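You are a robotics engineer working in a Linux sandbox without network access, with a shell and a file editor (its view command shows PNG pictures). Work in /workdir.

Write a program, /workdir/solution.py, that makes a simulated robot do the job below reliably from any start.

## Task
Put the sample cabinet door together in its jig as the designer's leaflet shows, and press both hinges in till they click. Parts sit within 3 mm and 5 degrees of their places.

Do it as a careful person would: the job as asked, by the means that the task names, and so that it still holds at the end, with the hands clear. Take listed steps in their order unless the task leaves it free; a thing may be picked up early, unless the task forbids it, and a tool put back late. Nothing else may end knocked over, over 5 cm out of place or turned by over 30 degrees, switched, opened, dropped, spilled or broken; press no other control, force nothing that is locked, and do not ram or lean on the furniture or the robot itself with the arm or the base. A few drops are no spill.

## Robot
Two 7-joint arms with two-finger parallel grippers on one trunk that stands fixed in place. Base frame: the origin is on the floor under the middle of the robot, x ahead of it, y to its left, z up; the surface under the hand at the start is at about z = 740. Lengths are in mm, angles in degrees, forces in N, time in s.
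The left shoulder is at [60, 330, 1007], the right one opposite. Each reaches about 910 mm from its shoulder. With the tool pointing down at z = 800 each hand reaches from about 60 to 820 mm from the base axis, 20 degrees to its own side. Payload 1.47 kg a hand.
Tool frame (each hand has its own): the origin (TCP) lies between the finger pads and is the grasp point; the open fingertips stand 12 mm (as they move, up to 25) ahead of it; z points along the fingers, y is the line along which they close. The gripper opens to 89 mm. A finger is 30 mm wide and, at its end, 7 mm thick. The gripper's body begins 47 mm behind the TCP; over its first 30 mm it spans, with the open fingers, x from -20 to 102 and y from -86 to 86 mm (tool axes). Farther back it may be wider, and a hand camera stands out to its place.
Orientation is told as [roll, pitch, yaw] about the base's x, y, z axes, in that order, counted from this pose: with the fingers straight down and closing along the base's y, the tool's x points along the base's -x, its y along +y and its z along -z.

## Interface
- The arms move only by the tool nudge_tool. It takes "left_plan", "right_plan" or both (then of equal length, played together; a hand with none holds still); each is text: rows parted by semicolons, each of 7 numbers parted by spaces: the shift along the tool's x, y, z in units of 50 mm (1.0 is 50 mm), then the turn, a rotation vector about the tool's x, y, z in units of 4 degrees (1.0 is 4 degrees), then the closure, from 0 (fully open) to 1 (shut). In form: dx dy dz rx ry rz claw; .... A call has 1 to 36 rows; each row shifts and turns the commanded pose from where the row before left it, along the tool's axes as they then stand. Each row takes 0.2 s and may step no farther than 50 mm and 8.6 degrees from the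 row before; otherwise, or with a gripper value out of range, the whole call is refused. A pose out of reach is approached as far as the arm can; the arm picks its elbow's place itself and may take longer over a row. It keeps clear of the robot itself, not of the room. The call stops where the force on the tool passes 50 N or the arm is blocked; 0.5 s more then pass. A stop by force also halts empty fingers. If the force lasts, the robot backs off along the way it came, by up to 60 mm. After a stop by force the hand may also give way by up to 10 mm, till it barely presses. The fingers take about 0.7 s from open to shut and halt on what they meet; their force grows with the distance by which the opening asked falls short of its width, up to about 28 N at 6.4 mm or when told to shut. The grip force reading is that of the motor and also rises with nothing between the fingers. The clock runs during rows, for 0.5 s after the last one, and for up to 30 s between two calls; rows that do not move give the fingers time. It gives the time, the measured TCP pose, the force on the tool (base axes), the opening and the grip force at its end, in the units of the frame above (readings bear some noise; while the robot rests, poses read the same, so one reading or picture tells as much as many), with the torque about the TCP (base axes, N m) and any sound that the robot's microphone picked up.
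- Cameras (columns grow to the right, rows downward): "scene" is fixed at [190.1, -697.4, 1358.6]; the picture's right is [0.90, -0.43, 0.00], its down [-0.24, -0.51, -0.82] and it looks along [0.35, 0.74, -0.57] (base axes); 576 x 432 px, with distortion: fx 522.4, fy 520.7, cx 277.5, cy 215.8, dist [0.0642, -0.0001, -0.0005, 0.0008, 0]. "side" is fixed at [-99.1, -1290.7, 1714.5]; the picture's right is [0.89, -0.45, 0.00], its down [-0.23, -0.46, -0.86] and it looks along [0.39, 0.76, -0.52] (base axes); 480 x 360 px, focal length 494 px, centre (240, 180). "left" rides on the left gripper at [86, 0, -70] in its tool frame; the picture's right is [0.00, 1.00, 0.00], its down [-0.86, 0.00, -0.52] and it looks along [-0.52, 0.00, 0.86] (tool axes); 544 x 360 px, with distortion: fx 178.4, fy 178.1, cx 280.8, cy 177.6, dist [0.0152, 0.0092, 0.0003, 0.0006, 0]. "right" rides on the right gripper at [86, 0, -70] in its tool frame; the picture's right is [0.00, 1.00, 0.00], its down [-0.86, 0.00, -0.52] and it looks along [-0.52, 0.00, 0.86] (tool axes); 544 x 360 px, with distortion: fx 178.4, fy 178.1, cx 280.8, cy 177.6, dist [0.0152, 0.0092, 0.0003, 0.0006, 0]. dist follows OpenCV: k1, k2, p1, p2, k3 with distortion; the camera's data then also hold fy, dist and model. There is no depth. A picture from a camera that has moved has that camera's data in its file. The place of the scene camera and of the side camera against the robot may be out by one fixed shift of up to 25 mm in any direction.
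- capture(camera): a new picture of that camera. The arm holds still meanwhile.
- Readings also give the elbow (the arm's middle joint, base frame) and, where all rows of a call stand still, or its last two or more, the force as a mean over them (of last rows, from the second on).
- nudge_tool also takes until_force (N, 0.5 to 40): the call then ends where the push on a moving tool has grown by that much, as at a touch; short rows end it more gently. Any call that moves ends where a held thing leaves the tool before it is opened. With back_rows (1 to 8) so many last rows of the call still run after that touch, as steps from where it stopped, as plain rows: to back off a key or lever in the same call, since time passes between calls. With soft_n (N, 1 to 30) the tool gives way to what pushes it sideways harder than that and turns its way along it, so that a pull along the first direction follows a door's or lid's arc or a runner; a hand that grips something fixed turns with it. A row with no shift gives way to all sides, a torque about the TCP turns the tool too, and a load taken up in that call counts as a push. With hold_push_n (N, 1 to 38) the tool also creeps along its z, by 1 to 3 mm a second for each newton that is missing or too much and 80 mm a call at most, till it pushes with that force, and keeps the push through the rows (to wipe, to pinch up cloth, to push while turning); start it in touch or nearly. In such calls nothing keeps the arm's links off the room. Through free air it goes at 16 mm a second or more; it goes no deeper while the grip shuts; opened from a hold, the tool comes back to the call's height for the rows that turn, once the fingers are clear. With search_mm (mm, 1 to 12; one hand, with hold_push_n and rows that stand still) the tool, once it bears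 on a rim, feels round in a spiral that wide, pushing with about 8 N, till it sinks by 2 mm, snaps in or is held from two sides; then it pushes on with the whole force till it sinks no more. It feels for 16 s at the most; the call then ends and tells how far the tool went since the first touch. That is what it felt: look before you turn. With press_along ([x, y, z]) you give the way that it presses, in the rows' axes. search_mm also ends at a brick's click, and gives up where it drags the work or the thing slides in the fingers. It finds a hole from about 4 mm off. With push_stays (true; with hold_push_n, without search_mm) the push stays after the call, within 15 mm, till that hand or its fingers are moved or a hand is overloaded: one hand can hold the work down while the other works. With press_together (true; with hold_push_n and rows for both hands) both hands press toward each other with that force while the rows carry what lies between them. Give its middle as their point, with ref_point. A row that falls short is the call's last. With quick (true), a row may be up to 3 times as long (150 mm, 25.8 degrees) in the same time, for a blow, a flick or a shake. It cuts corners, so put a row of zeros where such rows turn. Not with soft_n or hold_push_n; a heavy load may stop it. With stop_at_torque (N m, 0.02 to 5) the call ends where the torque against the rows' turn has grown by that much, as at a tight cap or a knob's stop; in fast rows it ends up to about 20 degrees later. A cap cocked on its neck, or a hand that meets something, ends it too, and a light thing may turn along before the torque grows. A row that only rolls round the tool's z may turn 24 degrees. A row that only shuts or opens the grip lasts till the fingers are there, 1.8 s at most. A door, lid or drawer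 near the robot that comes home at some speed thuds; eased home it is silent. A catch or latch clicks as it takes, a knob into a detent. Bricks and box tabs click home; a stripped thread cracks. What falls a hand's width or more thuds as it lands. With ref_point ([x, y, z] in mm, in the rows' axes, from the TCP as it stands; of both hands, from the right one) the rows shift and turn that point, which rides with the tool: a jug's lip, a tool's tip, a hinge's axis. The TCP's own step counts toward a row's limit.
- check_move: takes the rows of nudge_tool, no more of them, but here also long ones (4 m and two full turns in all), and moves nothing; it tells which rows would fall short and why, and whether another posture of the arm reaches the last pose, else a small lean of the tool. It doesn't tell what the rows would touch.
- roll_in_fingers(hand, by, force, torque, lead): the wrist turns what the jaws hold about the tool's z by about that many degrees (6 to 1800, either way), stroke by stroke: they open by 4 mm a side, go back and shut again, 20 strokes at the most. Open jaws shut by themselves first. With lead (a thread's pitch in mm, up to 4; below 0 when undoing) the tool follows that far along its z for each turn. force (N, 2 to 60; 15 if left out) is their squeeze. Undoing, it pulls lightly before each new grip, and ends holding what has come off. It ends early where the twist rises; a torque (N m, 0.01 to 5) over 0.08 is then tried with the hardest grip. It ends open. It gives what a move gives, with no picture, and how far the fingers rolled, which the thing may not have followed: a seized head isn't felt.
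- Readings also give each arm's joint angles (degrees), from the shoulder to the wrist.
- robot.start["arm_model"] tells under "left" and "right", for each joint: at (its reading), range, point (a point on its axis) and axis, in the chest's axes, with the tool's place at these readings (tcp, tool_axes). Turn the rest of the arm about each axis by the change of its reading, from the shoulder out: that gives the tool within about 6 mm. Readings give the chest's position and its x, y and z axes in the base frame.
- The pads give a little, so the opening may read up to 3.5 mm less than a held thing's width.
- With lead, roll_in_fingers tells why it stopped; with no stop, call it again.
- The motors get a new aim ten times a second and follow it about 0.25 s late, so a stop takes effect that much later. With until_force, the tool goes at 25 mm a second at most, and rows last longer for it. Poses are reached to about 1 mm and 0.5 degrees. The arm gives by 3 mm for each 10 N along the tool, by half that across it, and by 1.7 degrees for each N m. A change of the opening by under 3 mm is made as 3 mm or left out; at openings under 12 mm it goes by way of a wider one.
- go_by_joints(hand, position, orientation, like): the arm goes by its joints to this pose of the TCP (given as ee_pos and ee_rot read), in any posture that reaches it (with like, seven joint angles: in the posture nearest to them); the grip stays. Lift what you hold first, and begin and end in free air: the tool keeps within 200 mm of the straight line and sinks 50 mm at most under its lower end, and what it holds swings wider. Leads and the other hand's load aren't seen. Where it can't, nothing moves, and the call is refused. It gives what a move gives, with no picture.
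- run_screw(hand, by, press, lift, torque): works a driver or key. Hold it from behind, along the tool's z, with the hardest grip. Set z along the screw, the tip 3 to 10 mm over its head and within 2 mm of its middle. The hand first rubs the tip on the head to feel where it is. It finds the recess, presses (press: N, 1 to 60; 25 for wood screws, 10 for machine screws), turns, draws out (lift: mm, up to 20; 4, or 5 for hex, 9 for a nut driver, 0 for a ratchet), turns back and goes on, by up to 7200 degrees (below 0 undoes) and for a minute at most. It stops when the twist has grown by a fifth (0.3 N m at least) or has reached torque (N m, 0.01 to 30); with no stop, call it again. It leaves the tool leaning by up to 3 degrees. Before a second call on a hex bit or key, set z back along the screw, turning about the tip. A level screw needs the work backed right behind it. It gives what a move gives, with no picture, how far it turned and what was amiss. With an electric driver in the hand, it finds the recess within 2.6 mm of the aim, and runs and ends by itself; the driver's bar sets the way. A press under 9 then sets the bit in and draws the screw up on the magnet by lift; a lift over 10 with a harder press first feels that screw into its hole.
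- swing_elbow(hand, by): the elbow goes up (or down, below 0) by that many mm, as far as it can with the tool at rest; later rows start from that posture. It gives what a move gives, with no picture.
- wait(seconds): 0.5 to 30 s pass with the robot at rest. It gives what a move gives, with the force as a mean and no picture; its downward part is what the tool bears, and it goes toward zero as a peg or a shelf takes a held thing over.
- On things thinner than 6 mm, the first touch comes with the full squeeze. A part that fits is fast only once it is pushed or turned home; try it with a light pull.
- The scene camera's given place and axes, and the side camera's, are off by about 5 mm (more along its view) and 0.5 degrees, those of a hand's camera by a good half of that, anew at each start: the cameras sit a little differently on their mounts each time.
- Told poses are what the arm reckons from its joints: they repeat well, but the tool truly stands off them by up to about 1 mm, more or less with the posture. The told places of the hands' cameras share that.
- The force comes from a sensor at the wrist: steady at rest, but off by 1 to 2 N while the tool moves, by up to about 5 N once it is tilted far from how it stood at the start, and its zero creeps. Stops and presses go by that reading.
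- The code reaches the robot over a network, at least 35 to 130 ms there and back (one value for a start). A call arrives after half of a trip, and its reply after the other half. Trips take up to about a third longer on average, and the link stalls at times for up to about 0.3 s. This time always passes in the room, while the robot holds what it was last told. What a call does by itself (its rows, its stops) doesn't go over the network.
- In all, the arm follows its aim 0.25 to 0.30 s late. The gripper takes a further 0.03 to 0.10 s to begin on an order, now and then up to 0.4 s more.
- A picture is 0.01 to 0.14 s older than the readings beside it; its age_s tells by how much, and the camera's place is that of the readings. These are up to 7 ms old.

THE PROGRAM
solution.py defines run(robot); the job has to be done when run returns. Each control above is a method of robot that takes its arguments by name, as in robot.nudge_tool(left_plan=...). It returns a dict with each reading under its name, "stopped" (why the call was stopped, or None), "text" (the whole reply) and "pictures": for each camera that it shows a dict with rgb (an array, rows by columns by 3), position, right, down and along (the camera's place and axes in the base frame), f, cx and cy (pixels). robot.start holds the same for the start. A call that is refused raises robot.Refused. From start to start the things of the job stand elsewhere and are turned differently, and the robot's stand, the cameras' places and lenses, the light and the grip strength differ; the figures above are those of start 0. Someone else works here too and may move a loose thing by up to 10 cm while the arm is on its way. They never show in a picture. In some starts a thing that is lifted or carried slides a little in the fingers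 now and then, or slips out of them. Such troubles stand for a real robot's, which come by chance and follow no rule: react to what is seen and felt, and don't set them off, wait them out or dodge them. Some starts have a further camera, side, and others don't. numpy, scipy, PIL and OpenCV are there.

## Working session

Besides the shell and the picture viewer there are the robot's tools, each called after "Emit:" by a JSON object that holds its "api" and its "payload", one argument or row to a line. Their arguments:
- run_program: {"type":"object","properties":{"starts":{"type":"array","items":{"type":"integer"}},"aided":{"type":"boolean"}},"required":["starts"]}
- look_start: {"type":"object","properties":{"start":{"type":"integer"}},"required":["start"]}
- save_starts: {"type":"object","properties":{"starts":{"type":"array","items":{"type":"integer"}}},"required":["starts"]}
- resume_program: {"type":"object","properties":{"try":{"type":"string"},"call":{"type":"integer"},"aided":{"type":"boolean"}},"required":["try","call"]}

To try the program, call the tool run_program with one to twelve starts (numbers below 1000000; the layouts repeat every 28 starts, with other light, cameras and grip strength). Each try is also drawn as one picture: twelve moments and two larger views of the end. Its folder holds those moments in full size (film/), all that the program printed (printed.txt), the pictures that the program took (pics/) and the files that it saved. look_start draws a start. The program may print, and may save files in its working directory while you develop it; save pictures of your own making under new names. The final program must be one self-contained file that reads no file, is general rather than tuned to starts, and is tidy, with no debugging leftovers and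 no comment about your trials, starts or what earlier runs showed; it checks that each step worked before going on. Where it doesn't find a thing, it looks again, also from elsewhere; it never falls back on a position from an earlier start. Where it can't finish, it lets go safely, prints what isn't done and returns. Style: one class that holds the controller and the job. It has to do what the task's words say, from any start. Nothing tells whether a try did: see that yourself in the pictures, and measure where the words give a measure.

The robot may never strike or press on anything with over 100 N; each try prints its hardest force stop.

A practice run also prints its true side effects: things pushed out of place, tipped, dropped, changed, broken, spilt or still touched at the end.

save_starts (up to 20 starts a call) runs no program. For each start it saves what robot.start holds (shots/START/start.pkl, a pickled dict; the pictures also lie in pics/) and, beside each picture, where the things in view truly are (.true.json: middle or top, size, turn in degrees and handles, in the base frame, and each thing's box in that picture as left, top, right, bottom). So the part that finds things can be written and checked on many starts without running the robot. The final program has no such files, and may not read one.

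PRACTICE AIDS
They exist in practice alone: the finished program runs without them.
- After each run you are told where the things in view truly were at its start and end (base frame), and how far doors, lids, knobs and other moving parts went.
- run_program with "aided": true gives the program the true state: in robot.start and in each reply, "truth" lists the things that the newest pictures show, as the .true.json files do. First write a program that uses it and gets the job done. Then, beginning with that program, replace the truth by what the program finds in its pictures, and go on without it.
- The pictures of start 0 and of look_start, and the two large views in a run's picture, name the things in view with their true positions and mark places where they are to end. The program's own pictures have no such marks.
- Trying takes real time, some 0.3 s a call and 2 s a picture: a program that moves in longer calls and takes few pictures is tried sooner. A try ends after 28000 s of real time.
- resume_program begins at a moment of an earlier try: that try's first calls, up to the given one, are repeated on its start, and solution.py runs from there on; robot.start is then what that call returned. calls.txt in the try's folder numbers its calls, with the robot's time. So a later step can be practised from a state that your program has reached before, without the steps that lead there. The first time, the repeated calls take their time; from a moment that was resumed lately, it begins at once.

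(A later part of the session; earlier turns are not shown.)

```bash
cd /workdir && ls && wc -l src/*.py dev/*.py && cat build.sh && cat src/a_const.py src/b_geom.py src/c_arm.py
```

```text
__pycache__
build.sh
dev
dv.py
ed.py
geo.py
meas.py
mont.py
pics
rs.sh
runs
shots
solution.py
src
start0
t1.py
t2.py
t3.py
tr.sh
trace.txt
truth.py
v
    17 src/a_const.py
   152 src/b_geom.py
   137 src/c_arm.py
   181 src/d_vision.py
    85 src/e_shapes.py
   363 src/f_find.py
    73 src/g_grips.py
    49 src/h_seats.py
   289 src/m_control.py
   142 src/n_plan.py
   132 src/o_handle.py
    81 src/p_job.py
   148 src/q_hands.py
   105 src/r_job.py
    34 dev/base0.py
    28 dev/ex2.py
    41 dev/ex3.py
    17 dev/ex4.py
    29 dev/ex5.py
    12 dev/ex6.py
    27 dev/kin0.py
    82 dev/log.py
     4 dev/resume.py
    14 dev/survey0.py
     6 dev/survey1.py
  2248 total
#!/bin/bash
# usage: build.sh [devtail.py ...]
cd /workdir; cat src/*.py > solution.py
for f in "$@"; do cat $f >> solution.py; done
python3 -m py_compile solution.py && wc -l solution.py
"""Assembles the sample cabinet door in its jig and presses both hinges in.

Lengths are in mm. A pose is a 4x4 matrix. A box is a pose whose axes are scaled to its half
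sizes, so a pose times a stack of boxes moves them. The jig's frame has its origin on the board
under the middle of the knob stile, x away from the robot and y toward the knob.
"""
import itertools
from types import SimpleNamespace

import cv2
import numpy as np
from scipy.sparse.csgraph import dijkstra
from scipy.spatial.transform import Rotation

HANDS = ("left", "right")
X, Y, Z = np.eye(3)
TOOL_DOWN = np.diag([-1.0, 1.0, -1.0])


# ------------------------------------------------------------------------------------ geometry

def pose(position=(0, 0, 0), rotation=None):
    result = np.eye(4)
    result[:3, 3] = position
    if rotation is not None:
        result[:3, :3] = rotation
    return result


def shift(x=0.0, y=0.0, z=0.0):
    return pose((x, y, z))


def turn(axis, degrees):
    return pose(rotation=Rotation.from_rotvec(np.multiply(axis, degrees), degrees=True).as_matrix())


def inverse(frame):
    return np.linalg.inv(frame)


def apply(frame, points):
    """Points moved by one pose, or by each of a stack of poses."""
    points = np.asarray(points, float)
    origin = frame[..., :3, 3] if points.ndim == 1 else frame[..., None, :3, 3]
    return points @ np.swapaxes(frame[..., :3, :3], -1, -2) + origin


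def unit(vector):
    vector = np.asarray(vector, float)
    return vector / np.linalg.norm(vector, axis=-1, keepdims=True).clip(1e-9)


def twisted(frame, twist):
    """The pose shifted along, and turned (radians) about, its own axes."""
    return frame @ pose(twist[:3], Rotation.from_rotvec(twist[3:]).as_matrix())


def twist_between(start, end):
    step = inverse(start) @ end
    return np.r_[step[:3, 3], Rotation.from_matrix(step[:3, :3]).as_rotvec()]


def apart(first, second):
    """Distance and angle (degrees) between two poses."""
    twist = twist_between(first, second)
    return np.linalg.norm(twist[:3]), np.degrees(np.linalg.norm(twist[3:]))


def box(x, y, z):
    """A box from its ranges along the axes; a single number is a range either side of zero."""
    spans = np.array([(-span, span) if np.isscalar(span) else span for span in (x, y, z)], float)
    return pose(spans.mean(1), np.diag(np.abs(spans[:, 1] - spans[:, 0]) / 2))


def box_parts(boxes):
    half = np.linalg.norm(boxes[..., :3, :3], axis=-2)
    return boxes[..., :3, 3], boxes[..., :3, :3] / half[..., None, :], half


def box_skin(boxes, spacing):
    """Points that cover the faces of the boxes."""
    points = []
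    for solid in boxes:
        half = box_parts(solid)[2]
        ticks = [np.linspace(-1, 1, int(np.ceil(2 * h / spacing)) + 1) for h in half]
        grid = np.stack(np.meshgrid(*ticks), -1).reshape(-1, 3)
        points.append(apply(solid, grid[np.abs(grid).max(1) == 1]))
    return np.concatenate(points)


def box_distance(points, boxes, limit):
    """Each point's signed distance to the nearest box, told no farther than the limit."""
    flat = np.ascontiguousarray(points.reshape(-1, 3).T, np.float32)
    nearest = np.full(flat.shape[1], limit, np.float32)
    low, high = flat.min(1), flat.max(1)
    for centre, axes, half in zip(*box_parts(boxes)):
        extent = np.abs(axes) @ half + limit
        if (centre - extent > high).any() or (centre + extent < low).any():
            continue
        near = np.flatnonzero(flat[2] < np.float32(centre[2] + extent[2]))
        for axis in (1, 0):
            near = near[np.abs(flat[axis, near] - np.float32(centre[axis])) < extent[axis]]
        over = np.abs(axes.T @ (flat[:, near] - centre[:, None])) - half[:, None]
        distance = np.linalg.norm(over.clip(0), axis=0) + over.max(0, initial=-np.inf).clip(max=0)
        nearest[near] = np.minimum(nearest[near], distance)
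    return nearest.reshape(points.shape[:-1])


def box_gaps(movers, sweeps, boxes, limit=12.0):
    """How far each mover stays from the boxes at least, while it is shifted by its sweep."""
    sweeps = np.broadcast_to(sweeps, movers.shape[:-2] + (3,)).reshape(-1, 3) / 2
    flat = movers.reshape(-1, 4, 4)
    middles = flat[:, :3, 3] + sweeps
    edges = np.concatenate([np.swapaxes(flat[:, :3, :3], 1, 2), sweeps[:, None]], 1)
    extents = np.abs(edges).sum(1) + limit
    gaps = np.full(len(flat), limit)
    first, second = np.triu_indices(7, 1)
    for solid in boxes:
        offsets = middles - solid[:3, 3]
        near = np.flatnonzero((np.abs(offsets) < extents + np.abs(solid[:3, :3]).sum(1)).all(1) & (gaps > 0))
        if len(near):
            both = np.concatenate([edges[near], np.tile(solid[:3, :3].T, (len(near), 1, 1))], 1)
            normals = unit(np.cross(both[:, first], both[:, second]))
            apartness = (np.abs(normals @ offsets[near, :, None])[..., 0]
                         - np.abs(normals @ np.swapaxes(both, 1, 2)).sum(2))
            gaps[near] = np.minimum(gaps[near], apartness.max(1))
    return gaps.reshape(movers.shape[:-2])


def shrunk(boxes, by):
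    _, axes, half = box_parts(boxes)
    result = boxes.copy()
    result[..., :3, :3] = axes * (half - by).clip(0.5)[..., None, :]
    return result


def hidden(eye, points, boxes, grow=0.0):
    """Which points the boxes hide from the eye."""
    if not len(boxes) or not len(points):
        return np.zeros(len(points), bool)
    centre, axes, half = box_parts(boxes)
    start = np.einsum("bi,bij->bj", eye - centre, axes)[:, :, None]
    way = np.swapaxes(axes, 1, 2) @ (points - eye).T
    way[np.abs(way) < 1e-9] = 1e-9
    middle, spread = -start / way, (half + grow)[:, :, None] / np.abs(way)
    enter, leave = (middle - spread).max(1), (middle + spread).min(1)
    return ((enter < leave) & (enter < 1) & (enter > 0)).any(0)


def box_edges(solid, top_only=False):
    corners = np.array(list(itertools.product((-1, 1), repeat=3)))
    pairs = [(a, b) for a, b in itertools.combinations(corners, 2)
             if (a != b).sum() == 1 and (not top_only or a[2] == b[2] == 1)]
    return apply(solid, np.reshape(pairs, (-1, 3))).reshape(-1, 2, 3)


def edge_samples(edges, spacing):
    """Points along the edges, clear of their ends, with the edges' directions."""
    points, tangents = [], []
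    for start, end in edges:
        count = max(1, round(np.linalg.norm(end - start) / spacing))
        points.append(start + ((np.arange(count) + 1) / (count + 1))[:, None] * (end - start))
        tangents.append(np.tile(unit(end - start), (count, 1)))
    return np.concatenate(points), np.concatenate(tangents)


def other_hand(hand):
    return HANDS[1 - HANDS.index(hand)]


# ------------------------------------------------------------------------------------- the arms

# Balls that fill the links of the upright right arm: joints before the link, middle from the
# shoulder, radius. The left arm is its mirror image.
LINK_BALLS = np.array([
    (0, 0, 0, -200, 62), (0, 0, 0, -100, 55), (1, 0, 0, 0, 58), (2, 0, 70, 0, 52),
    (2, 0, 70, 90, 50), (2, 0, 10, 140, 52), (3, 0, 0, 200, 52), (3, 45, 55, 250, 48),
    (3, 52, 55, 293, 48), (4, 52, -10, 293, 48), (4, 52, -78, 293, 46), (4, 15, -78, 345, 44),
    (4, -25, -70, 400, 46), (4, -25, 0, 415, 50), (5, -25, 0, 490, 47), (5, -25, -45, 545, 40),
    (5, -25, -58, 590, 36), (5, -25, -55, 635, 42), (6, -25, 5, 635, 46), (6, -65, 0, 635, 46),
    (6, -101, 0, 625, 47), (6, -101, 0, 680, 44), (7, -101, 0, 720, 48)], float)
JOINT_WEIGHTS = np.array([1.5, 1.5, 1.2, 1.2, 0.7, 0.7, 0.3])
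ARM_REACH = 649.0
WRIST_LENGTH, WRIST_OFFSET = 247.0, 76.0
FULL_OPENING = 88.8
CAMERA_MOUNT = pose((86.2, 0, -69.9), Rotation.from_euler("ZX", (90, -31.14), degrees=True).as_matrix())


def fingertip(opening):
    """How far the fingertips stand ahead of the TCP."""
    return np.sqrt(55.0 ** 2 - (opening / 2 - 9) ** 2) - 29.9


def gripper_boxes(opening):
    """The gripper in its tool frame: the two pads first, the camera last."""
    gap, tip = opening / 2, fingertip(opening)
    fingers = [((-15, 15), (gap, gap + 7), (tip - 38, tip)),
               ((-12, 12), (gap + 5, gap + 9.5), (tip - 38, tip - 9)),
               ((-15, 15), (gap - 1, gap + 21), (tip - 62, tip - 36)),
               ((-9, 9), (gap + 10, gap + 40), (-90, tip - 50))]
    solids = [box(x, np.multiply(side, y), z) for x, y, z in fingers for side in (-1, 1)]
    return np.array(solids + [
        box(21, 50, (-80, -47)), box(31, 50, (-115, -80)), box(38, 48, (-150, -115)),
        box((-59, -30), 16, (-135, -87)), box((30, 85), 7, (-140, -85)),
        CAMERA_MOUNT @ box(14, 13, (-28, 0))])


def arm_model(told, chest, mirrored):
    axes = unit(told["axis"])
    cross = np.swapaxes(np.cross(axes[:, None], np.eye(3)), 1, 2)
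    left, _, right = np.linalg.svd(np.transpose(told["tool_axes"]))
    arm = SimpleNamespace(
        at=np.array(told["at"]), range=np.array(told["range"]), axes=axes, cross=cross,
        points=np.add(told["point"], chest), tool=pose(np.add(told["tcp"], chest), left @ right),
        sign=-1.0 if mirrored else 1.0, ball_links=LINK_BALLS[:, 0].astype(int))
    upright = link_frames(arm, np.zeros((1, 7)))[0, arm.ball_links]
    middles = arm.points[0] + LINK_BALLS[:, 1:4] * (1, arm.sign, 1)
    arm.balls = np.einsum("bij,bj->bi", inverse(upright), np.c_[middles, np.ones(len(middles))])
    return arm


def link_frames(arm, joints):
    """For each posture, how the base and each of the seven links has moved from the told one."""
    angles = np.radians(joints - arm.at)[..., None, None]
    rotations = (np.eye(3) + np.sin(angles) * arm.cross
                 + (1 - np.cos(angles)) * (arm.cross @ arm.cross))
    frames = np.tile(np.eye(4), (len(joints), 8, 1, 1))
    frames[:, 1:, :3, :3] = rotations
    frames[:, 1:, :3, 3] = arm.points - np.einsum("njab,jb->nja", rotations, arm.points)
    for link in range(2, 8):
        frames[:, link] = frames[:, link - 1] @ frames[:, link]
    return frames


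def tool_poses(arm, joints):
    return link_frames(arm, joints)[:, 7] @ arm.tool


def link_balls(arm, joints):
    frames = link_frames(arm, joints)[:, arm.ball_links, :3]
    return np.einsum("nbij,bj->nbi", frames, arm.balls)


def tool_and_jacobian(arm, joints):
    """The tool's poses and their Jacobians, with 300 mm counted as one radian."""
    frames = link_frames(arm, joints)
    tool = frames[:, 7] @ arm.tool
    axes = np.einsum("njab,jb->nja", frames[:, :7, :3, :3], arm.axes)
    points = np.einsum("njab,jb->nja", frames[:, :7, :3, :3], arm.points) + frames[:, :7, :3, 3]
    linear = np.cross(axes, tool[:, None, :3, 3] - points) / 300
    return tool, np.swapaxes(np.concatenate([linear, axes], 2), 1, 2)


def solve_joints(arm, targets, seeds, rounds=45):
    """Damped least squares from each seed to its target: the postures, and which arrived."""
    joints = np.array(seeds, float)
    arrived = np.zeros(len(joints), bool)
    for _ in range(rounds):
        busy = np.flatnonzero(~arrived)
        if not len(busy):
            break
        tool, jacobian = tool_and_jacobian(arm, joints[busy])
        goal = targets[busy]
        error = np.c_[(goal[:, :3, 3] - tool[:, :3, 3]) / 300, Rotation.from_matrix(
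            goal[:, :3, :3] @ np.swapaxes(tool[:, :3, :3], 1, 2)).as_rotvec()]
        arrived[busy] = np.linalg.norm(error, axis=1) < 1e-3
        transposed = np.swapaxes(jacobian, 1, 2)
        step = (transposed @ np.linalg.solve(jacobian @ transposed + 1e-3 * np.eye(6),
                                             error[..., None]))[..., 0]
        step *= np.minimum(1, 0.4 / np.abs(step).max(1, keepdims=True).clip(1e-9))
        joints[busy] = np.clip(joints[busy] + np.degrees(step),
                               arm.range[:, 0] + 6, arm.range[:, 1] - 6)
    return joints, arrived


def within_reach(arm, targets):
    """A quick test: whether the wrist could lie within the arm's length of the shoulder."""
    along = targets[:, :3, 2]
    offset = targets[:, :3, 3] - WRIST_LENGTH * along - arm.points[0]
    ahead = np.einsum("ni,ni->n", offset, along)
    aside = np.linalg.norm(offset - ahead[:, None] * along, axis=1)
    return np.hypot(ahead, aside - WRIST_OFFSET) < ARM_REACH - 4


def posture_seeds(arm, targets):
    """Elbow-up postures to start from, several for each target."""
    wrist = targets[:, :3, 3] - WRIST_LENGTH * targets[:, :3, 2] - arm.points[0]
    heading = arm.sign * np.degrees(np.arctan2(wrist[:, 1], wrist[:, 0]))
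    shapes = np.array([(-0.7 * elbow, 25, elbow, 100, roll, bend, 0) for elbow in (0, -35, 35)
                       for roll, bend in ((0, 60), (0, -35), (105, 70), (-105, 70))], float)
    seeds = np.tile(shapes, (len(targets), 1, 1))
    seeds[..., 0] += heading[:, None]
    tools = tool_poses(arm, seeds.reshape(-1, 7)).reshape(len(targets), -1, 4, 4)
    left = np.swapaxes(tools[..., :3, :3], -1, -2) @ targets[:, None, :3, :3]
    roll = np.arctan2(left[..., 1, 0] - left[..., 0, 1], left[..., 0, 0] + left[..., 1, 1])
    seeds[..., 6] = np.clip(arm.sign * np.degrees(roll), -160, 160)
    return seeds


def posture_cost(arm, joints):
    """Small for postures far from the joints' ends and from singularities, elbow up."""
    spare = np.minimum(joints - arm.range[:, 0], arm.range[:, 1] - joints)
    weakest = np.linalg.svd(tool_and_jacobian(arm, joints)[1], compute_uv=False)[:, -1]
    return ((((28 - spare).clip(0) / 12) ** 2).sum(1) + ((0.2 - weakest).clip(0) / 0.08) ** 2
            + (joints[:, 2] / 50) ** 2)
```

```bash
cd /workdir && cat src/d_vision.py src/e_shapes.py
```

```text
# --------------------------------------------------------------------------------------- seeing

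# The outline of one open finger as its hand's camera sees it, in the tool's frame.
FINGER_OUTLINE = np.array([
    ((-14.1, 44.4, -20), (-14.1, 44.4, 7)), ((-11, 44.4, 9.8), (11, 44.4, 9.8)),
    ((14, 47.4, 11.2), (14, 50.9, 11.2)), ((15, 52.1, 2), (15, 52.1, 9)),
    ((12, 55.2, -22), (12, 55.2, -2))])


def make_view(picture, hand, tool, mount, opening):
    """A hand camera's picture, with the boxes of the gripper that stands in it."""
    image = np.asarray(picture["rgb"], np.float32)
    return SimpleNamespace(
        hand=hand, paint=None, image=image * np.float32(200 / np.percentile(image.max(2), 97)),
        tool=tool, camera=tool @ mount, gripper=tool @ gripper_boxes(opening)[:-2],
        focal=np.array([picture["f"], picture.get("fy", picture["f"])]),
        centre=np.array([picture["cx"], picture["cy"]]),
        distortion=np.array(picture.get("dist", np.zeros(5)), float))


def project(view, points):
    """The pixels of points; those behind or far beside the camera fall outside the picture."""
    local = (points - view.camera[:3, 3]) @ view.camera[:3, :3]
    depth = local[..., 2].clip(1e-3)
    x, y = (local[..., 0] / depth).clip(-3, 3), (local[..., 1] / depth).clip(-3, 3)
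    k1, k2, p1, p2, k3 = view.distortion
    square = x * x + y * y
    radial = 1 + square * (k1 + square * (k2 + square * k3))
    return view.centre + view.focal * np.stack([
        x * radial + 2 * p1 * x * y + p2 * (square + 2 * x * x),
        y * radial + 2 * p2 * x * y + p1 * (square + 2 * y * y)], -1)


def undistort(view, pixels):
    """Pixels as points on the plane one unit ahead of the camera."""
    matrix = np.array([(view.focal[0], 0, view.centre[0]), (0, view.focal[1], view.centre[1]), Z])
    pixels = np.asarray(pixels, float).reshape(-1, 1, 2)
    return cv2.undistortPoints(pixels, matrix, view.distortion).reshape(-1, 2)


def rays(view, pixels):
    flat = undistort(view, pixels)
    return unit(np.c_[flat, np.ones(len(flat))] @ view.camera[:3, :3].T)


def colours(view, pixels):
    grid = np.asarray(pixels, np.float32).reshape(len(pixels), -1, 2)
    values = cv2.remap(view.image, grid, None, cv2.INTER_CUBIC, borderMode=cv2.BORDER_REPLICATE)
    return values.reshape(pixels.shape[:-1] + (3,))


def visible(view, points, solids):
    """Which points the picture shows, with the solids and the gripper in the way."""
    pixels = project(view, points)
    seen = ((pixels > 3) & (pixels < np.array(view.image.shape[1::-1]) - 4)).all(1)
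    eye = view.camera[:3, 3]
    seen[seen] = ~hidden(eye, points[seen], view.gripper, grow=1.0)
    seen[seen] = ~hidden(eye, points[seen], solids, grow=-0.25)
    return seen


def edge_matches(view, points, tangents, reach):
    """Searches the picture across each model edge, up to reach pixels either way.

    Gives the pixels that each point moves across its edge per mm along the base's axes, and the
    offsets and weights of the three strongest edges found there. In a view with a paint, only
    edges that have this colour on one side count.
    """
    pixels = project(view, points[:, None] + np.r_[np.zeros((1, 3)), np.eye(3) * 0.1])
    slopes = (pixels[:, 1:] - pixels[:, :1]) / 0.1
    along = unit(np.einsum("ni,nij->nj", tangents, slopes))
    across = along[:, ::-1] * (1, -1)
    steps = np.arange(-reach - 1.5, reach + 1.51, 0.5)
    strips = colours(view, pixels[:, 0, None, None] + steps[:, None] * across[:, None, None]
                     + np.array([-1.5, 0, 1.5])[:, None, None] * along[:, None, None])
    profile = strips.mean(1)
    rise = (profile[:, 4:] + profile[:, 3:-1] - profile[:, 1:-3] - profile[:, :-4]) / 3
    slant = np.linalg.norm(strips[:, 2, 2:-2] - strips[:, 0, 2:-2], axis=-1) / 3
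    strength = np.linalg.norm(rise, axis=-1)
    before, middle, after = strength[:, :-2], strength[:, 1:-1], strength[:, 2:]
    peaks = np.where((middle > before) & (middle >= after), middle - 1.5 * slant[:, 1:-1], 0)
    if view.paint is not None:
        painted = (warmth(profile) / warmth(view.paint) > 0.5) & (profile[..., 1] > 0.6 * view.paint[1])
        peaks = peaks * (painted[:, :-6] | painted[:, 6:])
    offsets = steps[3:-3] + 0.25 * (before - after) / np.minimum(before - 2 * middle + after, -1e-6)
    best = np.argsort(-peaks, axis=1)[:, :3]
    peaks = (np.take_along_axis(peaks, best, 1) - 2).clip(0)
    offsets = np.where(peaks > 0, np.take_along_axis(offsets, best, 1), 99)
    return np.einsum("nij,nj->ni", slopes, across), offsets, peaks / (peaks + 10)


def twist_slopes(frame, points, slopes):
    """How the edge offsets change with a twist of the frame that carries the points."""
    moment = np.cross(points - frame[:3, 3], slopes)
    return np.c_[slopes @ frame[:3, :3], moment @ frame[:3, :3]]


def robust_step(design, offsets, weights, spread, prior_step, prior_sigma):
    """The change that lays most model edges on picture edges, narrowing in from the spread."""
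    step = np.zeros(design.shape[1])
    for sigma in spread * np.array([1, 1, 0.7, 0.5, 0.5]):
        misses = offsets - (design @ step)[:, None]
        belief = weights * np.exp(-0.5 * (misses / sigma) ** 2)
        belief *= weights / (belief.sum(1, keepdims=True) + 0.1) / (1 + sigma ** 2)
        information = design.T @ (design * belief.sum(1)[:, None]) + np.diag(prior_sigma ** -2.0)
        pull = design.T @ (belief * misses).sum(1) + (prior_step - step) / prior_sigma ** 2
        step += np.linalg.solve(information, pull)
    return step


def shape_matches(view, shape, frame, solids, reach):
    """The shape's edge points that the view shows, and their matches in it."""
    points, tangents = shape.outline(apply(inverse(frame), view.camera[:3, 3]))
    points, tangents = apply(frame, points), tangents @ frame[:3, :3].T
    seen = visible(view, points, np.concatenate([solids, frame @ shape.screens]))
    if seen.sum() < 3:
        return np.zeros((0, 3)), np.zeros((0, 3)), np.zeros((0, 3)), np.zeros((0, 3))
    return (points[seen], *edge_matches(view, points[seen], tangents[seen], reach))


def fit_pose(views, shape, frame, solids, slack=(20, 20), reaches=(8, 4, 2, 2)):
    """Lays the shape on the pictures' edges. Slack is how far (mm, degrees) it may be off."""
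    start = frame
    sigma = np.r_[np.broadcast_to(slack[0], 3), np.radians(np.broadcast_to(slack[1], 3))]
    for reach in reaches:
        matches = [shape_matches(view, shape, frame, solids, reach) for view in views]
        points, slopes, offsets, weights = map(np.concatenate, zip(*matches))
        frame = twisted(frame, robust_step(twist_slopes(frame, points, slopes), offsets, weights,
                                           reach / 2, twist_between(frame, start), sigma))
    return frame


def support(views, shape, frame, solids, tolerance=1.0):
    """The share of the shape's visible edge points that lie on edges, and their number."""
    matches = [shape_matches(view, shape, frame, solids, 2) for view in views]
    _, _, offsets, weights = map(np.concatenate, zip(*matches))
    hits = ((np.abs(offsets) < tolerance) * (2 * weights).clip(0, 1)).max(1, initial=0)
    return hits.sum() / max(len(hits), 20), len(hits)


def calibrate(views, shape, frame, solids):
    """Fits a fixed shape together with the way each hand's camera sits on its mount.

    The shape settles how the cameras are turned, the open fingers how they are shifted.
    """
    mounts, start = dict.fromkeys(HANDS, CAMERA_MOUNT), frame
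    fingers, directions = edge_samples(np.r_[FINGER_OUTLINE, FINGER_OUTLINE * (1, -1, 1)], 3)
    sigma = np.r_[[20, 20, 2], np.radians([0.1, 0.1, 3]), np.tile([3] * 3 + [0.005] * 3, 2)]
    for stage, reach in enumerate((8, 6, 4, 6, 4, 3, 2, 2)):
        rows = []
        for view in views:
            view.camera = view.tool @ mounts[view.hand]
            matches = [(1, *shape_matches(view, shape, frame, solids, reach))]
            if stage > 2:
                points = apply(view.tool, fingers)
                matches.append((0, points, *edge_matches(
                    view, points, directions @ view.tool[:3, :3].T, reach)))
            for on_shape, points, slopes, offsets, weights in matches:
                mount = -twist_slopes(view.camera, points, slopes)
                rows.append((np.hstack([on_shape * twist_slopes(frame, points, slopes)]
                                       + [mount * (hand == view.hand) for hand in HANDS]),
                             offsets, weights))
        back = [twist_between(frame, start)] + [
            twist_between(mounts[hand], CAMERA_MOUNT) for hand in HANDS]
        step = robust_step(*map(np.concatenate, zip(*rows)), reach / 2, np.concatenate(back), sigma)
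        frame = twisted(frame, step[:6])
        for hand, twist in zip(HANDS, step[6:].reshape(2, 6)):
            mounts[hand] = twisted(mounts[hand], twist)
    for view in views:
        view.camera = view.tool @ mounts[view.hand]
    return frame, mounts


def plan_view(view, frame, x_range, y_range, step):
    """The picture laid on the frame's xy plane, rows along x, and where it covers that plane."""
    x, y = np.meshgrid(np.arange(*x_range, step), np.arange(*y_range, step), indexing="ij")
    points = apply(frame, np.stack([x, y, np.zeros(x.shape)], -1).reshape(-1, 3))
    image = colours(view, project(view, points).reshape(x.shape + (2,)))
    return image, visible(view, points, NO_BOXES).reshape(x.shape)


# -------------------------------------------------------------------------------------- the kit

def make_shape(solids, edges, spacing, **details):
    """A thing's boxes, the main one first, and the points on its edges that pictures show."""
    samples = edge_samples(np.concatenate(edges), spacing)
    return SimpleNamespace(**{"solids": np.array(solids), "screens": np.array(solids),
                              "outline": lambda eye: samples, **details})


def ring(radius, corners=16):
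    angles = np.linspace(0, 2 * np.pi, corners + 1)
    points = radius / np.cos(np.pi / corners) * np.c_[np.cos(angles), np.sin(angles), 0 * angles]
    return np.stack([points[:-1], points[1:]], 1)


NO_BOXES = np.zeros((0, 4, 4))
TABLE_HEIGHT, BOARD_THICKNESS, STILE_HEIGHT = 740.0, 9.0, 45.0
BOARD = box((-170, 190), 390, (-BOARD_THICKNESS, 0))
JIG_BLOCKS = np.array(
    [shift(x, y) @ box(14.5, 20, (0, 24)) for x in (-25.5, 25.5) for y in (-120, 80)]
    + [shift(0, y) @ box(30, 5.5, (0, 16)) for y in (-206.5, 206.5)]
    + [shift(x, -272) @ box(16, 25, (0, 20)) for x in (-105, -5, 95)]
    + [shift(x, -352) @ box(14, 14, (0, 8)) for x in (-80, 0)])
RACK_PLACES = np.array([shift(x, 310, 20) for x in range(-130, 141, 54)])
RACKS = np.array([place @ box((4.4 * side, 13 * side), 40, (-20, -8))
                  for place in RACK_PLACES for side in (-1, 1)])
KNOB = box((-41, -11), (135, 165), (7, 37))
KNOB_STILE_BODY = box(11, 200, (0, STILE_HEIGHT))
KNOB_STILE = make_shape([KNOB_STILE_BODY], [
    box_edges(KNOB_STILE_BODY, True), box_edges(box(4.5, 191.5, (0, STILE_HEIGHT)), True)], 5)
JIG = make_shape([KNOB_STILE_BODY, KNOB, *JIG_BLOCKS], [
    box_edges(solid, True) for solid in (KNOB_STILE_BODY, BOARD, *JIG_BLOCKS)], 6)
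ROOM = np.array([
    BOARD, box((-247, 450), 500, (-700, -BOARD_THICKNESS)), box(1500, (505, 700), 1500),
    box((455, 700), 1500, 1500), box((-135, 700), (-1200, -508), (-700, 170)),
    box((-40, 700), (-1200, -570), (170, 300))])
TRUNK = np.array([box((-200, 175), 460, (600, 742)), box((-120, -10), 50, (742, 1800))])
LEAFLET_SHEET = turn(Y, 31) @ box((0, 4), 210, (0, 310))
LEAFLET = make_shape([LEAFLET_SHEET, box((100, 190), 210, (0, 160))], [
    apply(LEAFLET_SHEET, [(-1, -1, 1), (-1, -1, -1), (-1, -1, -1), (-1, 1, -1), (-1, 1, -1),
                          (-1, 1, 1)]).reshape(-1, 2, 3)], 8, screens=NO_BOXES)

# A part's own frame is the jig's frame moved to the part's middle, as the part sits in the door.
RAIL_PITCH, RAIL_LENGTH, TENON_LENGTH, GROOVE_DEPTH = 177.5, 107.0, 18.0, 8.0
RAIL_BODY = box(11, 22.5, RAIL_LENGTH / 2)
TENONS = np.array([shift(z=end * 62.5) @ box(4, 13.5, TENON_LENGTH / 2) for end in (-1, 1)])
TENON_EDGES = np.array(
    [((x, y, end * 55), (x, y, end * 69)) for x in (-4, 4) for y in (-13.5, 13.5) for end in (-1, 1)]
    + [((x, -11, end * 71.5), (x, 11, end * 71.5)) for x in (-1.5, 1.5) for end in (-1, 1)])
RAIL = make_shape([RAIL_BODY, *TENONS], [box_edges(RAIL_BODY), TENON_EDGES], 5, name="rail",
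                  symmetries=[np.eye(4), turn(Y, 180)],
                  screens=np.array([RAIL_BODY, *(TENONS @ box(1, 1, 0.72))]))
SLAT_BODY = box(4, 73, 20)
SLAT = make_shape([SLAT_BODY], [box_edges(SLAT_BODY)], 4, name="slat", symmetries=[np.eye(4), turn(Z, 180)])
STILE_BODY = box(11, 200, STILE_HEIGHT / 2)
HOLE_PLACES = np.array([(0, y, STILE_HEIGHT / 2) for y in (-130, 130)])
HOLE_EDGES = np.concatenate([ring(7.0) + place for place in HOLE_PLACES])
HOLES = make_shape([STILE_BODY], [HOLE_EDGES], 3)
STILE = make_shape([STILE_BODY], [box_edges(STILE_BODY), HOLE_EDGES], 6, name="hinge stile",
                   symmetries=[np.eye(4), turn(Z, 180)])
HINGE_RADIUS, HINGE_LENGTH = 7.0, 32.0


def hinge_outline(eye):
    """The rim of the barrel as seen from the eye: its two sides and the arcs at its ends."""
    facing = np.arctan2(eye[1], eye[0])
    side = np.arccos(HINGE_RADIUS / max(np.hypot(*eye[:2]), HINGE_RADIUS))
    points, tangents = [], []
    for angle in (facing - side, facing + side):
        for z in np.arange(-13, 14, 2.0):
            points.append((HINGE_RADIUS * np.cos(angle), HINGE_RADIUS * np.sin(angle), z))
            tangents.append(Z)
    for z in (-15.0, 15.0):
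        away = np.pi * (np.sign(z) * eye[2] > 15)
        for angle in facing + away + np.linspace(-1, 1, 7):
            points.append((HINGE_RADIUS * np.cos(angle), HINGE_RADIUS * np.sin(angle), z))
            tangents.append((-np.sin(angle), np.cos(angle), 0))
    return np.array(points), np.array(tangents)


HINGE = SimpleNamespace(name="hinge", screens=NO_BOXES, outline=hinge_outline,
                        symmetries=[turn(Z, spin) for spin in range(0, 360, 30)],
                        solids=box(HINGE_RADIUS, HINGE_RADIUS, HINGE_LENGTH / 2)[None])
```

```bash
cd /workdir && cat src/f_find.py
```

```text
# ------------------------------------------------------------------------------- finding things

LIKELY, SURE = 0.55, 0.72
CERTAIN = 1.0
TEAL, WOOD = -0.5, 1.5


def plan_matches(views, height, measure, solid, border, yaws, step):
    """Poses, best first, at which a plan of the views measures high on the box and low round it."""
    x_range, y_range = (0, 1200), (-800, 800)
    total = count = 0
    for view in views:
        image, seen = plan_view(view, shift(z=height), x_range, y_range, step)
        total, count = total + seen * measure(image.clip(0)), count + seen
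    plan = (total / np.maximum(count, 1)).astype(np.float32)
    plan[count == 0] = np.median(plan[count > 0])
    middle, _, half = box_parts(solid)
    size = int((np.hypot(*half[:2]) + border) / step)
    grid = step * np.stack(np.meshgrid(*[np.arange(-size, size + 1)] * 2, 0, indexing="ij"), -1)
    matches = []
    for yaw in yaws:
        beyond = (np.abs(apply(turn(Z, -yaw), grid[:, :, 0]))[..., :2] - half[:2]).max(-1)
        band = np.abs(beyond) < border
        pattern = band * (np.sign(beyond[band]).mean() - np.sign(beyond)) / band.sum()
        scores = cv2.matchTemplate(plan, pattern.astype(np.float32), cv2.TM_CCORR)
        for _ in range(3):
            _, score, _, (column, row) = cv2.minMaxLoc(scores)
            cv2.circle(scores, (column, row), int(50 / step), float(scores.min()), -1)
            matches.append((score, shift(x_range[0] + (row + size) * step,
                                         y_range[0] + (column + size) * step, height)
                            @ turn(Z, yaw) @ pose(-middle - half * Z)))
    return [frame for _, frame in sorted(matches, key=lambda match: -match[0])]


def find_board(views):
    """The jig's rough pose, from the dark board on the light table."""
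    rough = plan_matches(views, TABLE_HEIGHT + BOARD_THICKNESS,
                         lambda image: -image[..., 0] / 200 - 0.6 * warmth(image).clip(-0.5, 1.5),
                         BOARD, 30, range(-20, 21, 2), 4.0)[0]
    fits = [fit_pose(views, JIG, rough @ shift(y=aside), NO_BOXES, ((20, 20, 5), (0.2, 0.2, 3)),
                     (4, 3, 2)) for aside in (0, -40, -20, 20, 40)]
    return max(fits, key=lambda fit: support(views, JIG, fit, NO_BOXES)[0])


def find_leaflet(views, jig):
    """The leaflet's pose, from its cool paper against the warm table beyond the jig."""
    sheet = [(-1, y, z) for y in np.linspace(-0.95, 0.95, 12) for z in (-0.93,)] + [
        (-1, y, z) for y in (-0.95, 0.95) for z in np.linspace(-0.9, -0.4, 5)]
    sheet = apply(LEAFLET_SHEET, sheet)
    beside = np.r_[sheet[:12] * (0, 1, 0) - 10 * X, sheet[12:] * (1, 1.11, 1)]
    frames = np.array([jig @ shift(x, y, -BOARD_THICKNESS) @ turn(Z, yaw) for x in range(200, 360, 8)
                       for y in range(-200, 201, 10) for yaw in range(-12, 13, 3)])
    total = np.zeros(len(frames))
    for view in nearest_views(views, apply(jig, (250, 0, 0)), 6):
        points = apply(frames, np.r_[sheet, beside])
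        pixels = project(view, points).round().astype(int).clip(0, np.array(view.image.shape[1::-1]) - 1)
        white = (cv2.medianBlur(whiteness(view.image), 5) / 200).clip(0.45, 0.8)
        seen = visible(view, points.reshape(-1, 3), NO_BOXES).reshape(len(frames), 2, -1).all(1)
        values = white[pixels[..., 1], pixels[..., 0]].reshape(len(frames), 2, -1)
        total += (seen * (values[:, 0] - values[:, 1])).sum(1)
    return fit_pose(views, LEAFLET, frames[total.argmax()], NO_BOXES,
                    ((8, 8, 0.1), (0.1, 0.1, 2)), (5, 3, 2))


def nearest_views(views, point, count):
    seeing = [view for view in views if visible(view, point[None], NO_BOXES)[0]] or views[:1]
    return sorted(seeing, key=lambda view: np.linalg.norm(view.camera[:3, 3] - point))[:count]


def on_table(jig, point):
    x, y, z = apply(inverse(jig), point)
    return -270 < x < 400 and abs(y) < 520 and -25 < z < 230


def colour_samples(views, points, solids):
    """The colours of these points in all the views that show them."""
    return np.concatenate([np.zeros((0, 3))] + [
        colours(view, project(view, points[seen])) for view in views
        for seen in [visible(view, points, solids)] if seen.any()])


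def usual(values):
    return np.median(values, 0) if len(values) else np.zeros(values.shape[1:])


def warmth(colour):
    """Zero for white and grey, one for wood, far more for brass, below zero for teal."""
    colour = colour.clip(0) + 8
    return 2.5 * np.log(colour[..., 0] / colour[..., 2])


def whiteness(colour):
    return colour[..., 2] - 1.5 * (colour[..., 0] - colour[..., 2]).clip(0)


def brassiness(colour):
    """Between zero and one; brass is yellower than wood, even where that lies in shade."""
    red, green, blue = np.moveaxis(colour.clip(0), -1, 0)
    return ((green - blue - 0.3 * (red - green)) / (green + 25) * 5 - 0.9).clip(0, 1)


def cross_2d(first, second):
    return first[..., 0] * second[..., 1] - first[..., 1] * second[..., 0]


def enclosing_quad(hull):
    """Drops the sides of a convex polygon that matter least until four are left."""
    points = cv2.approxPolyDP(hull, 0.8, True)[:, 0].astype(float)
    while len(points) > 4:
        sides = np.roll(points, -1, 0) - points
        before, after = np.roll(sides, 1, 0), np.roll(sides, -1, 0)
        bend = cross_2d(before, after)
        stretch = cross_2d(sides, after) / np.where(bend > 1e-6, bend, np.nan)
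        drop = np.argmin(np.nan_to_num(stretch * cross_2d(before, sides), nan=np.inf))
        points[drop] += np.nan_to_num(stretch[drop]) * before[drop]
        points = np.delete(points, (drop + 1) % len(points), 0)
    return points.astype(np.float32) if len(points) == 4 else None


def quads(view, shape):
    """The corners, undistorted, of the four-sided patches that have the shape's colour."""
    image = cv2.GaussianBlur(view.image, (0, 0), 0.6)
    if shape is SLAT:
        layers = [image[..., 1], 70 + 2.5 * (image[..., 1] - image[..., 0])]
    else:
        layers = [whiteness(image), cv2.morphologyEx(whiteness(image), cv2.MORPH_CLOSE, np.ones((9, 9)))]
    for layer, level in itertools.product(layers, range(90, 215, 10)):
        mask = cv2.morphologyEx((layer > level).astype(np.uint8), cv2.MORPH_OPEN, np.ones((3, 3)))
        for contour in cv2.findContours(mask, cv2.RETR_LIST, cv2.CHAIN_APPROX_NONE)[0]:
            if 200 < cv2.contourArea(contour) < 30000:
                outline = (undistort(view, contour) * view.focal[0]).astype(np.float32)
                corners = enclosing_quad(cv2.convexHull(outline)[:, 0])
                if corners is not None and cv2.contourArea(outline) > 0.85 * cv2.contourArea(corners):
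                    yield corners / view.focal[0]


def box_guesses(view, shape):
    """Poses of the shape that would show one of its long faces as one of the patches."""
    half = box_parts(shape.solids[0])[2]
    thin, wide, long = np.argsort(half)
    for corners, (across, deep), start in itertools.product(
            quads(view, shape), ((wide, thin), (thin, wide)), (0, 1)):
        face = np.array([(-1, -1, 0), (1, -1, 0), (1, 1, 0), (-1, 1, 0)]) * half[[across, long, deep]]
        axes = np.eye(3)[[across, long]]
        _, turns, shifts, errors = cv2.solvePnPGeneric(
            face, np.roll(corners, start, 0), np.eye(3), None, flags=cv2.SOLVEPNP_IPPE)
        for rotation, position, error in zip(turns, shifts, errors):
            if error[0] * view.focal[0] < 1.5:
                found = pose(position[:, 0], cv2.Rodrigues(rotation)[0])
                behind = np.sign(found[:3, 2] @ found[:3, 3]) * half[deep]
                found = (view.camera @ found @ shift(z=behind)
                         @ pose(rotation=np.r_[axes, [np.cross(*axes)]]))
                yield found
                yield levelled(found, long)


def levelled(frame, axis):
    """The pose rolled about one of its axes until the next one lies level or upright."""
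    first, second = frame[2, (axis + 1) % 3], frame[2, (axis + 2) % 3]
    return frame @ turn(np.eye(3)[axis], (np.degrees(np.arctan2(second, first)) + 45) % 90 - 45)


def views_for(shape, views):
    """Brass glints too much for its edges to tell, so hinges are fitted to their silhouettes."""
    if shape is not HINGE:
        return views
    masks = [cv2.morphologyEx(cv2.GaussianBlur(brassiness(view.image), (0, 0), 0.7), cv2.MORPH_CLOSE,
                              cv2.getStructuringElement(cv2.MORPH_ELLIPSE, (7, 7))) for view in views]
    return [SimpleNamespace(**{**vars(view), "image": np.dstack([100 * mask] * 3)})
            for view, mask in zip(views, masks)]


def patch_spots(view, mask, heights):
    """The points that each small patch of the mask would cover at each of the heights."""
    count, labels, stats, _ = cv2.connectedComponentsWithStats(mask.astype(np.uint8))
    for label in range(1, count):
        if 25 < stats[label, cv2.CC_STAT_AREA] < 6000:
            sights, eye = rays(view, np.argwhere(labels == label)[:, ::-1]), view.camera[:3, 3]
            for height in heights:
                spots = eye + sights * ((height - eye[2]) / sights[:, 2:].clip(max=-0.05))
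                if np.ptp(spots, axis=0).max() < 70:
                    yield spots


def hinge_guesses(view, jig):
    """Poses of a hinge, lying or standing at likely heights, behind each brass patch."""
    for spots in patch_spots(view, view.image[..., 0] > 50, jig[2, 3] + np.array([-2, 7, 16, 27, 52])):
        x, y = np.linalg.eigh(np.cov(spots[:, :2].T))[1][:, 1]
        for yaw in np.degrees(np.arctan2(y, x)) + np.array([0, -35, 35]):
            yield pose(spots.mean(0)) @ turn(Z, yaw) @ turn(Y, 90)
        yield pose(spots.mean(0))


def standing_guesses(views, shape, jig):
    """Poses of a stile that stands on its edge, or of a rail that stands on a tenon."""
    if shape is STILE:
        return plan_matches(views, jig[2, 3] + STILE_HEIGHT, lambda image: whiteness(image).clip(60, 180),
                            STILE_BODY, 12, range(-90, 90, 3), 3.0)[:12]
    if shape is not RAIL:
        return []
    tenons = [spots.mean(0) for view in views
              for spots in patch_spots(view, warmth(view.image) > WOOD, jig[2, 3] + np.array([125, 135]))
              if on_table(jig, spots.mean(0))]
    woods = [warmth(colour_samples(views, tenon[None], NO_BOXES)) > WOOD for tenon in tenons]
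    order = np.argsort([-wood.sum() / (len(wood) + 2) for wood in woods])
    return [pose(tenons[index] - 62.5 * Z) @ turn(Z, yaw) for index in order[:6] for yaw in range(0, 180, 30)]


def holes_up(views, frame, solids):
    """The stile's pose slid and turned over till its two holes lie on those in the pictures."""
    frames = [frame @ turn(Y, over) @ shift(y=along) for over in (0, 180) for along in range(-60, 61, 3)]
    scores = [support(views, HOLES, guess, solids, 1.5)[0] for guess in frames]
    if max(scores) < 0.45:
        return min(frame, frame @ turn(Y, 180), key=lambda guess: guess[2, 2])
    return frames[np.argmax(scores)]


def same_place(shape, first, second, distance, angle):
    """Whether two poses of a part agree, half turns about its axes aside."""
    likeness = np.abs((first * second)[..., :3, 2 if shape is HINGE else 0:3].sum(-2)).min(-1)
    return ((np.linalg.norm((first - second)[..., :3, 3], axis=-1) < distance)
            & (likeness > np.cos(np.radians(angle))))


def body_colour(views, shape, frame, solids):
    """Colour samples from the part's uppermost face."""
    up = np.abs(frame[2, :3]).argmax()
    grid = np.array(list(itertools.product((-0.8, -0.4, 0.4, 0.8), repeat=2)))
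    points = apply(frame @ shape.solids[0], np.insert(grid, up, np.sign(frame[2, up]), axis=1))
    return colour_samples(views, points, np.concatenate([solids, frame @ shape.screens]))


def colour_match(views, shape, frame, solids):
    """Between zero and one: how well the colours at this pose suit the part."""
    if shape is HINGE:
        core = apply(frame, [(x, y, z) for x, y in ((4, 0), (-4, 0), (0, 4), (0, -4))
                             for z in (-11, -5, 5, 11)])
        brass = colour_samples(views, core, solids)[:, 0] / 100
        return min(1, 1.3 * brass.sum() / max(len(brass), 8))
    body = body_colour(views, shape, frame, solids)
    if len(body) < 6:
        return 0.0
    tint, bright = usual(warmth(body)), usual(body[:, 1])
    if shape is SLAT:
        return float(tint < TEAL or (tint > 0.1 and bright > 120))
    if shape is STILE:
        return float(abs(tint) < 0.6 and bright > 130)
    tenons = colour_samples(views, apply(frame, list(itertools.product((-4, 4), (-7, 7), (-64, 64)))),
                            np.concatenate([solids, frame @ shape.screens]))
    return np.clip(2.5 * (usual(warmth(tenons)) - tint), 0, 1) * (abs(tint) < 0.8)


def likelihood(views, shape, frame, solids):
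    """How well edges and colours bear out a part at this pose; about 0.8 for a true one."""
    edges = support(views, shape, frame, solids, 1.5 if shape is HINGE else 1.0)[0]
    return edges * colour_match(views, shape, frame, solids)


def ranked_guesses(views, shape, jig):
    """Likely poses of such parts, those that were guessed most often first."""
    guesses, votes = [], []
    for view in views:
        for guess in hinge_guesses(view, jig) if shape is HINGE else box_guesses(view, shape):
            if on_table(jig, guess[:3, 3]):
                alike = np.flatnonzero(same_place(shape, np.reshape(guesses, (-1, 4, 4)), guess, 6, 10))
                if len(alike):
                    votes[alike[0]] += 1
                else:
                    guesses.append(guess)
                    votes.append(1)
    if shape is HINGE:
        votes = [colour_match(views, shape, guess, NO_BOXES) for guess in guesses]
    return [guesses[index] for index in np.argsort(np.negative(votes), kind="stable")[:150]]


def find_parts(views, shape, count, jig, solids, expected=()):
    """Up to so many poses at which the views show such parts, clear of the solids."""
    core = box_skin(shape.solids[:1] @ box(0.5, 0.6, 0.6), 10)
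    views, found, doubtful = views_for(shape, views), [], []

    def others():
        return np.concatenate([solids] + [other @ shape.solids for other in found])

    def free(frame, sunk=0):
        return len(found) < count and box_distance(apply(frame, core), others(), 5).min() > -sunk

    def weigh(guess, slack, reaches):
        near = nearest_views(views, guess[:3, 3], 6)
        frame = fit_pose(near, shape, guess, others(), slack, reaches)
        if shape is STILE and free(frame):
            frame = holes_up(near, frame, others())
        frame = fit_pose(near, shape, frame, others(), np.divide(slack, 2), (2, 2))
        score = likelihood(views, shape, frame, others()) if free(frame) else 0
        if score > SURE:
            found.append(frame)
        elif score > LIKELY:
            doubtful.append((score, frame))

    for guess in expected:
        weigh(guess, (1, 0.5), (2,))
    for source in (ranked_guesses, standing_guesses)[::-1 if shape is STILE else 1]:
        for guess in source(views, shape, jig) if len(found) < count else ():
            if free(guess, 8):
                weigh(guess, (12, 12), (4, 3) if shape is SLAT or shape is HINGE else (7, 4, 3))
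    for _, frame in sorted(doubtful, key=lambda fit: -fit[0]):
        if free(frame):
            found.append(frame)
    return found


def groove_signs(view, frame, solids):
    """For the rail's sides at -y and +y: above zero if the view shows a groove, below if none.

    A groove shows as a dark band on the side and as a dark notch in the shoulders.
    """
    across, signs = np.linspace(-9, 9, 19), np.zeros(2)
    end = np.sign(apply(inverse(frame), view.camera[:3, 3])[2])
    strips = ([(22.5, z) for z in range(-40, 41, 10)], [(y, end * 53.5) for y in (17, 18, 19, 20)])
    for (index, side), strip in itertools.product(enumerate((-1, 1)), strips):
        points = apply(frame, [(x, side * y, z) for y, z in strip for x in across])
        seen = visible(view, points, np.concatenate([solids, frame @ RAIL.solids]))
        pixels = project(view, points).reshape(len(strip), -1, 2)
        along = np.gradient(pixels[:, 9], axis=0)
        span = np.abs(cross_2d(pixels[:, -1] - pixels[:, 0], unit(along)))
        rows = seen.reshape(len(strip), -1).all(1) & (span > 8) & (np.linalg.norm(along, axis=1) > 0.6)
        if rows.sum() >= 3:
            profile = np.log(np.median(colours(view, pixels[rows]).mean(2), 0).clip(0) + 15)
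            rim = np.minimum(np.maximum.accumulate(profile), np.maximum.accumulate(profile[::-1])[::-1])
            signs[index] += (np.clip((rim - profile).max() / 0.1 - 1.2, -1, 1)
                             * min(2, (np.median(span[rows]) - 7) / 5))
    return signs


def screw_signs(view, frame, solids):
    """For the hinge's ends at -z and +z: above zero if the view shows a screw, below if none.

    The steel screw is bluer than the brass round it, in light as in shade.
    """
    rim, signs = ring(5.3)[:, 0], np.zeros(2)
    spots = np.array([(x, y, 0) for x, y in itertools.product(range(-3, 4), repeat=2) if x * x + y * y < 11])
    for index, end in enumerate((-1, 1)):
        points = apply(frame, np.r_[rim, spots] + end * HINGE_LENGTH / 2 * Z)
        sight = view.camera[:3, 3] - points.mean(0)
        size = 2 * HINGE_RADIUS * view.focal[0] * end * (frame[:3, 2] @ sight) / (sight @ sight)
        if size > 7 and visible(view, points[len(rim):], solids).all():
            red, _, blue = colours(view, project(view, points)).clip(0).T
            steel = blue / (red + 12)
            contrast = np.percentile(steel[len(rim):], 90) - np.percentile(steel[:len(rim)], 65)
            signs[index] = np.clip(contrast / 0.08 - 1.5, -1, 1) * min(1, (size - 6) / 4)
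    return signs


def lying_flat(frame, jig):
    """A hinge's pose, laid exactly flat if it is low enough to lie on the board or the table."""
    height = apply(inverse(jig), frame[:3, 3])[2] - HINGE_RADIUS
    floor = 0 if height > -BOARD_THICKNESS / 2 else -BOARD_THICKNESS
    if height - floor > 2.5 or abs(frame[2, 2]) > 0.4:
        return frame
    axis = unit(frame[:3, 2] * (1, 1, 0))
    across = unit(np.cross(frame[:3, 1], axis))
    return pose(frame[:3, 3] + (floor - height) * Z, np.c_[across, np.cross(axis, across), axis])
```

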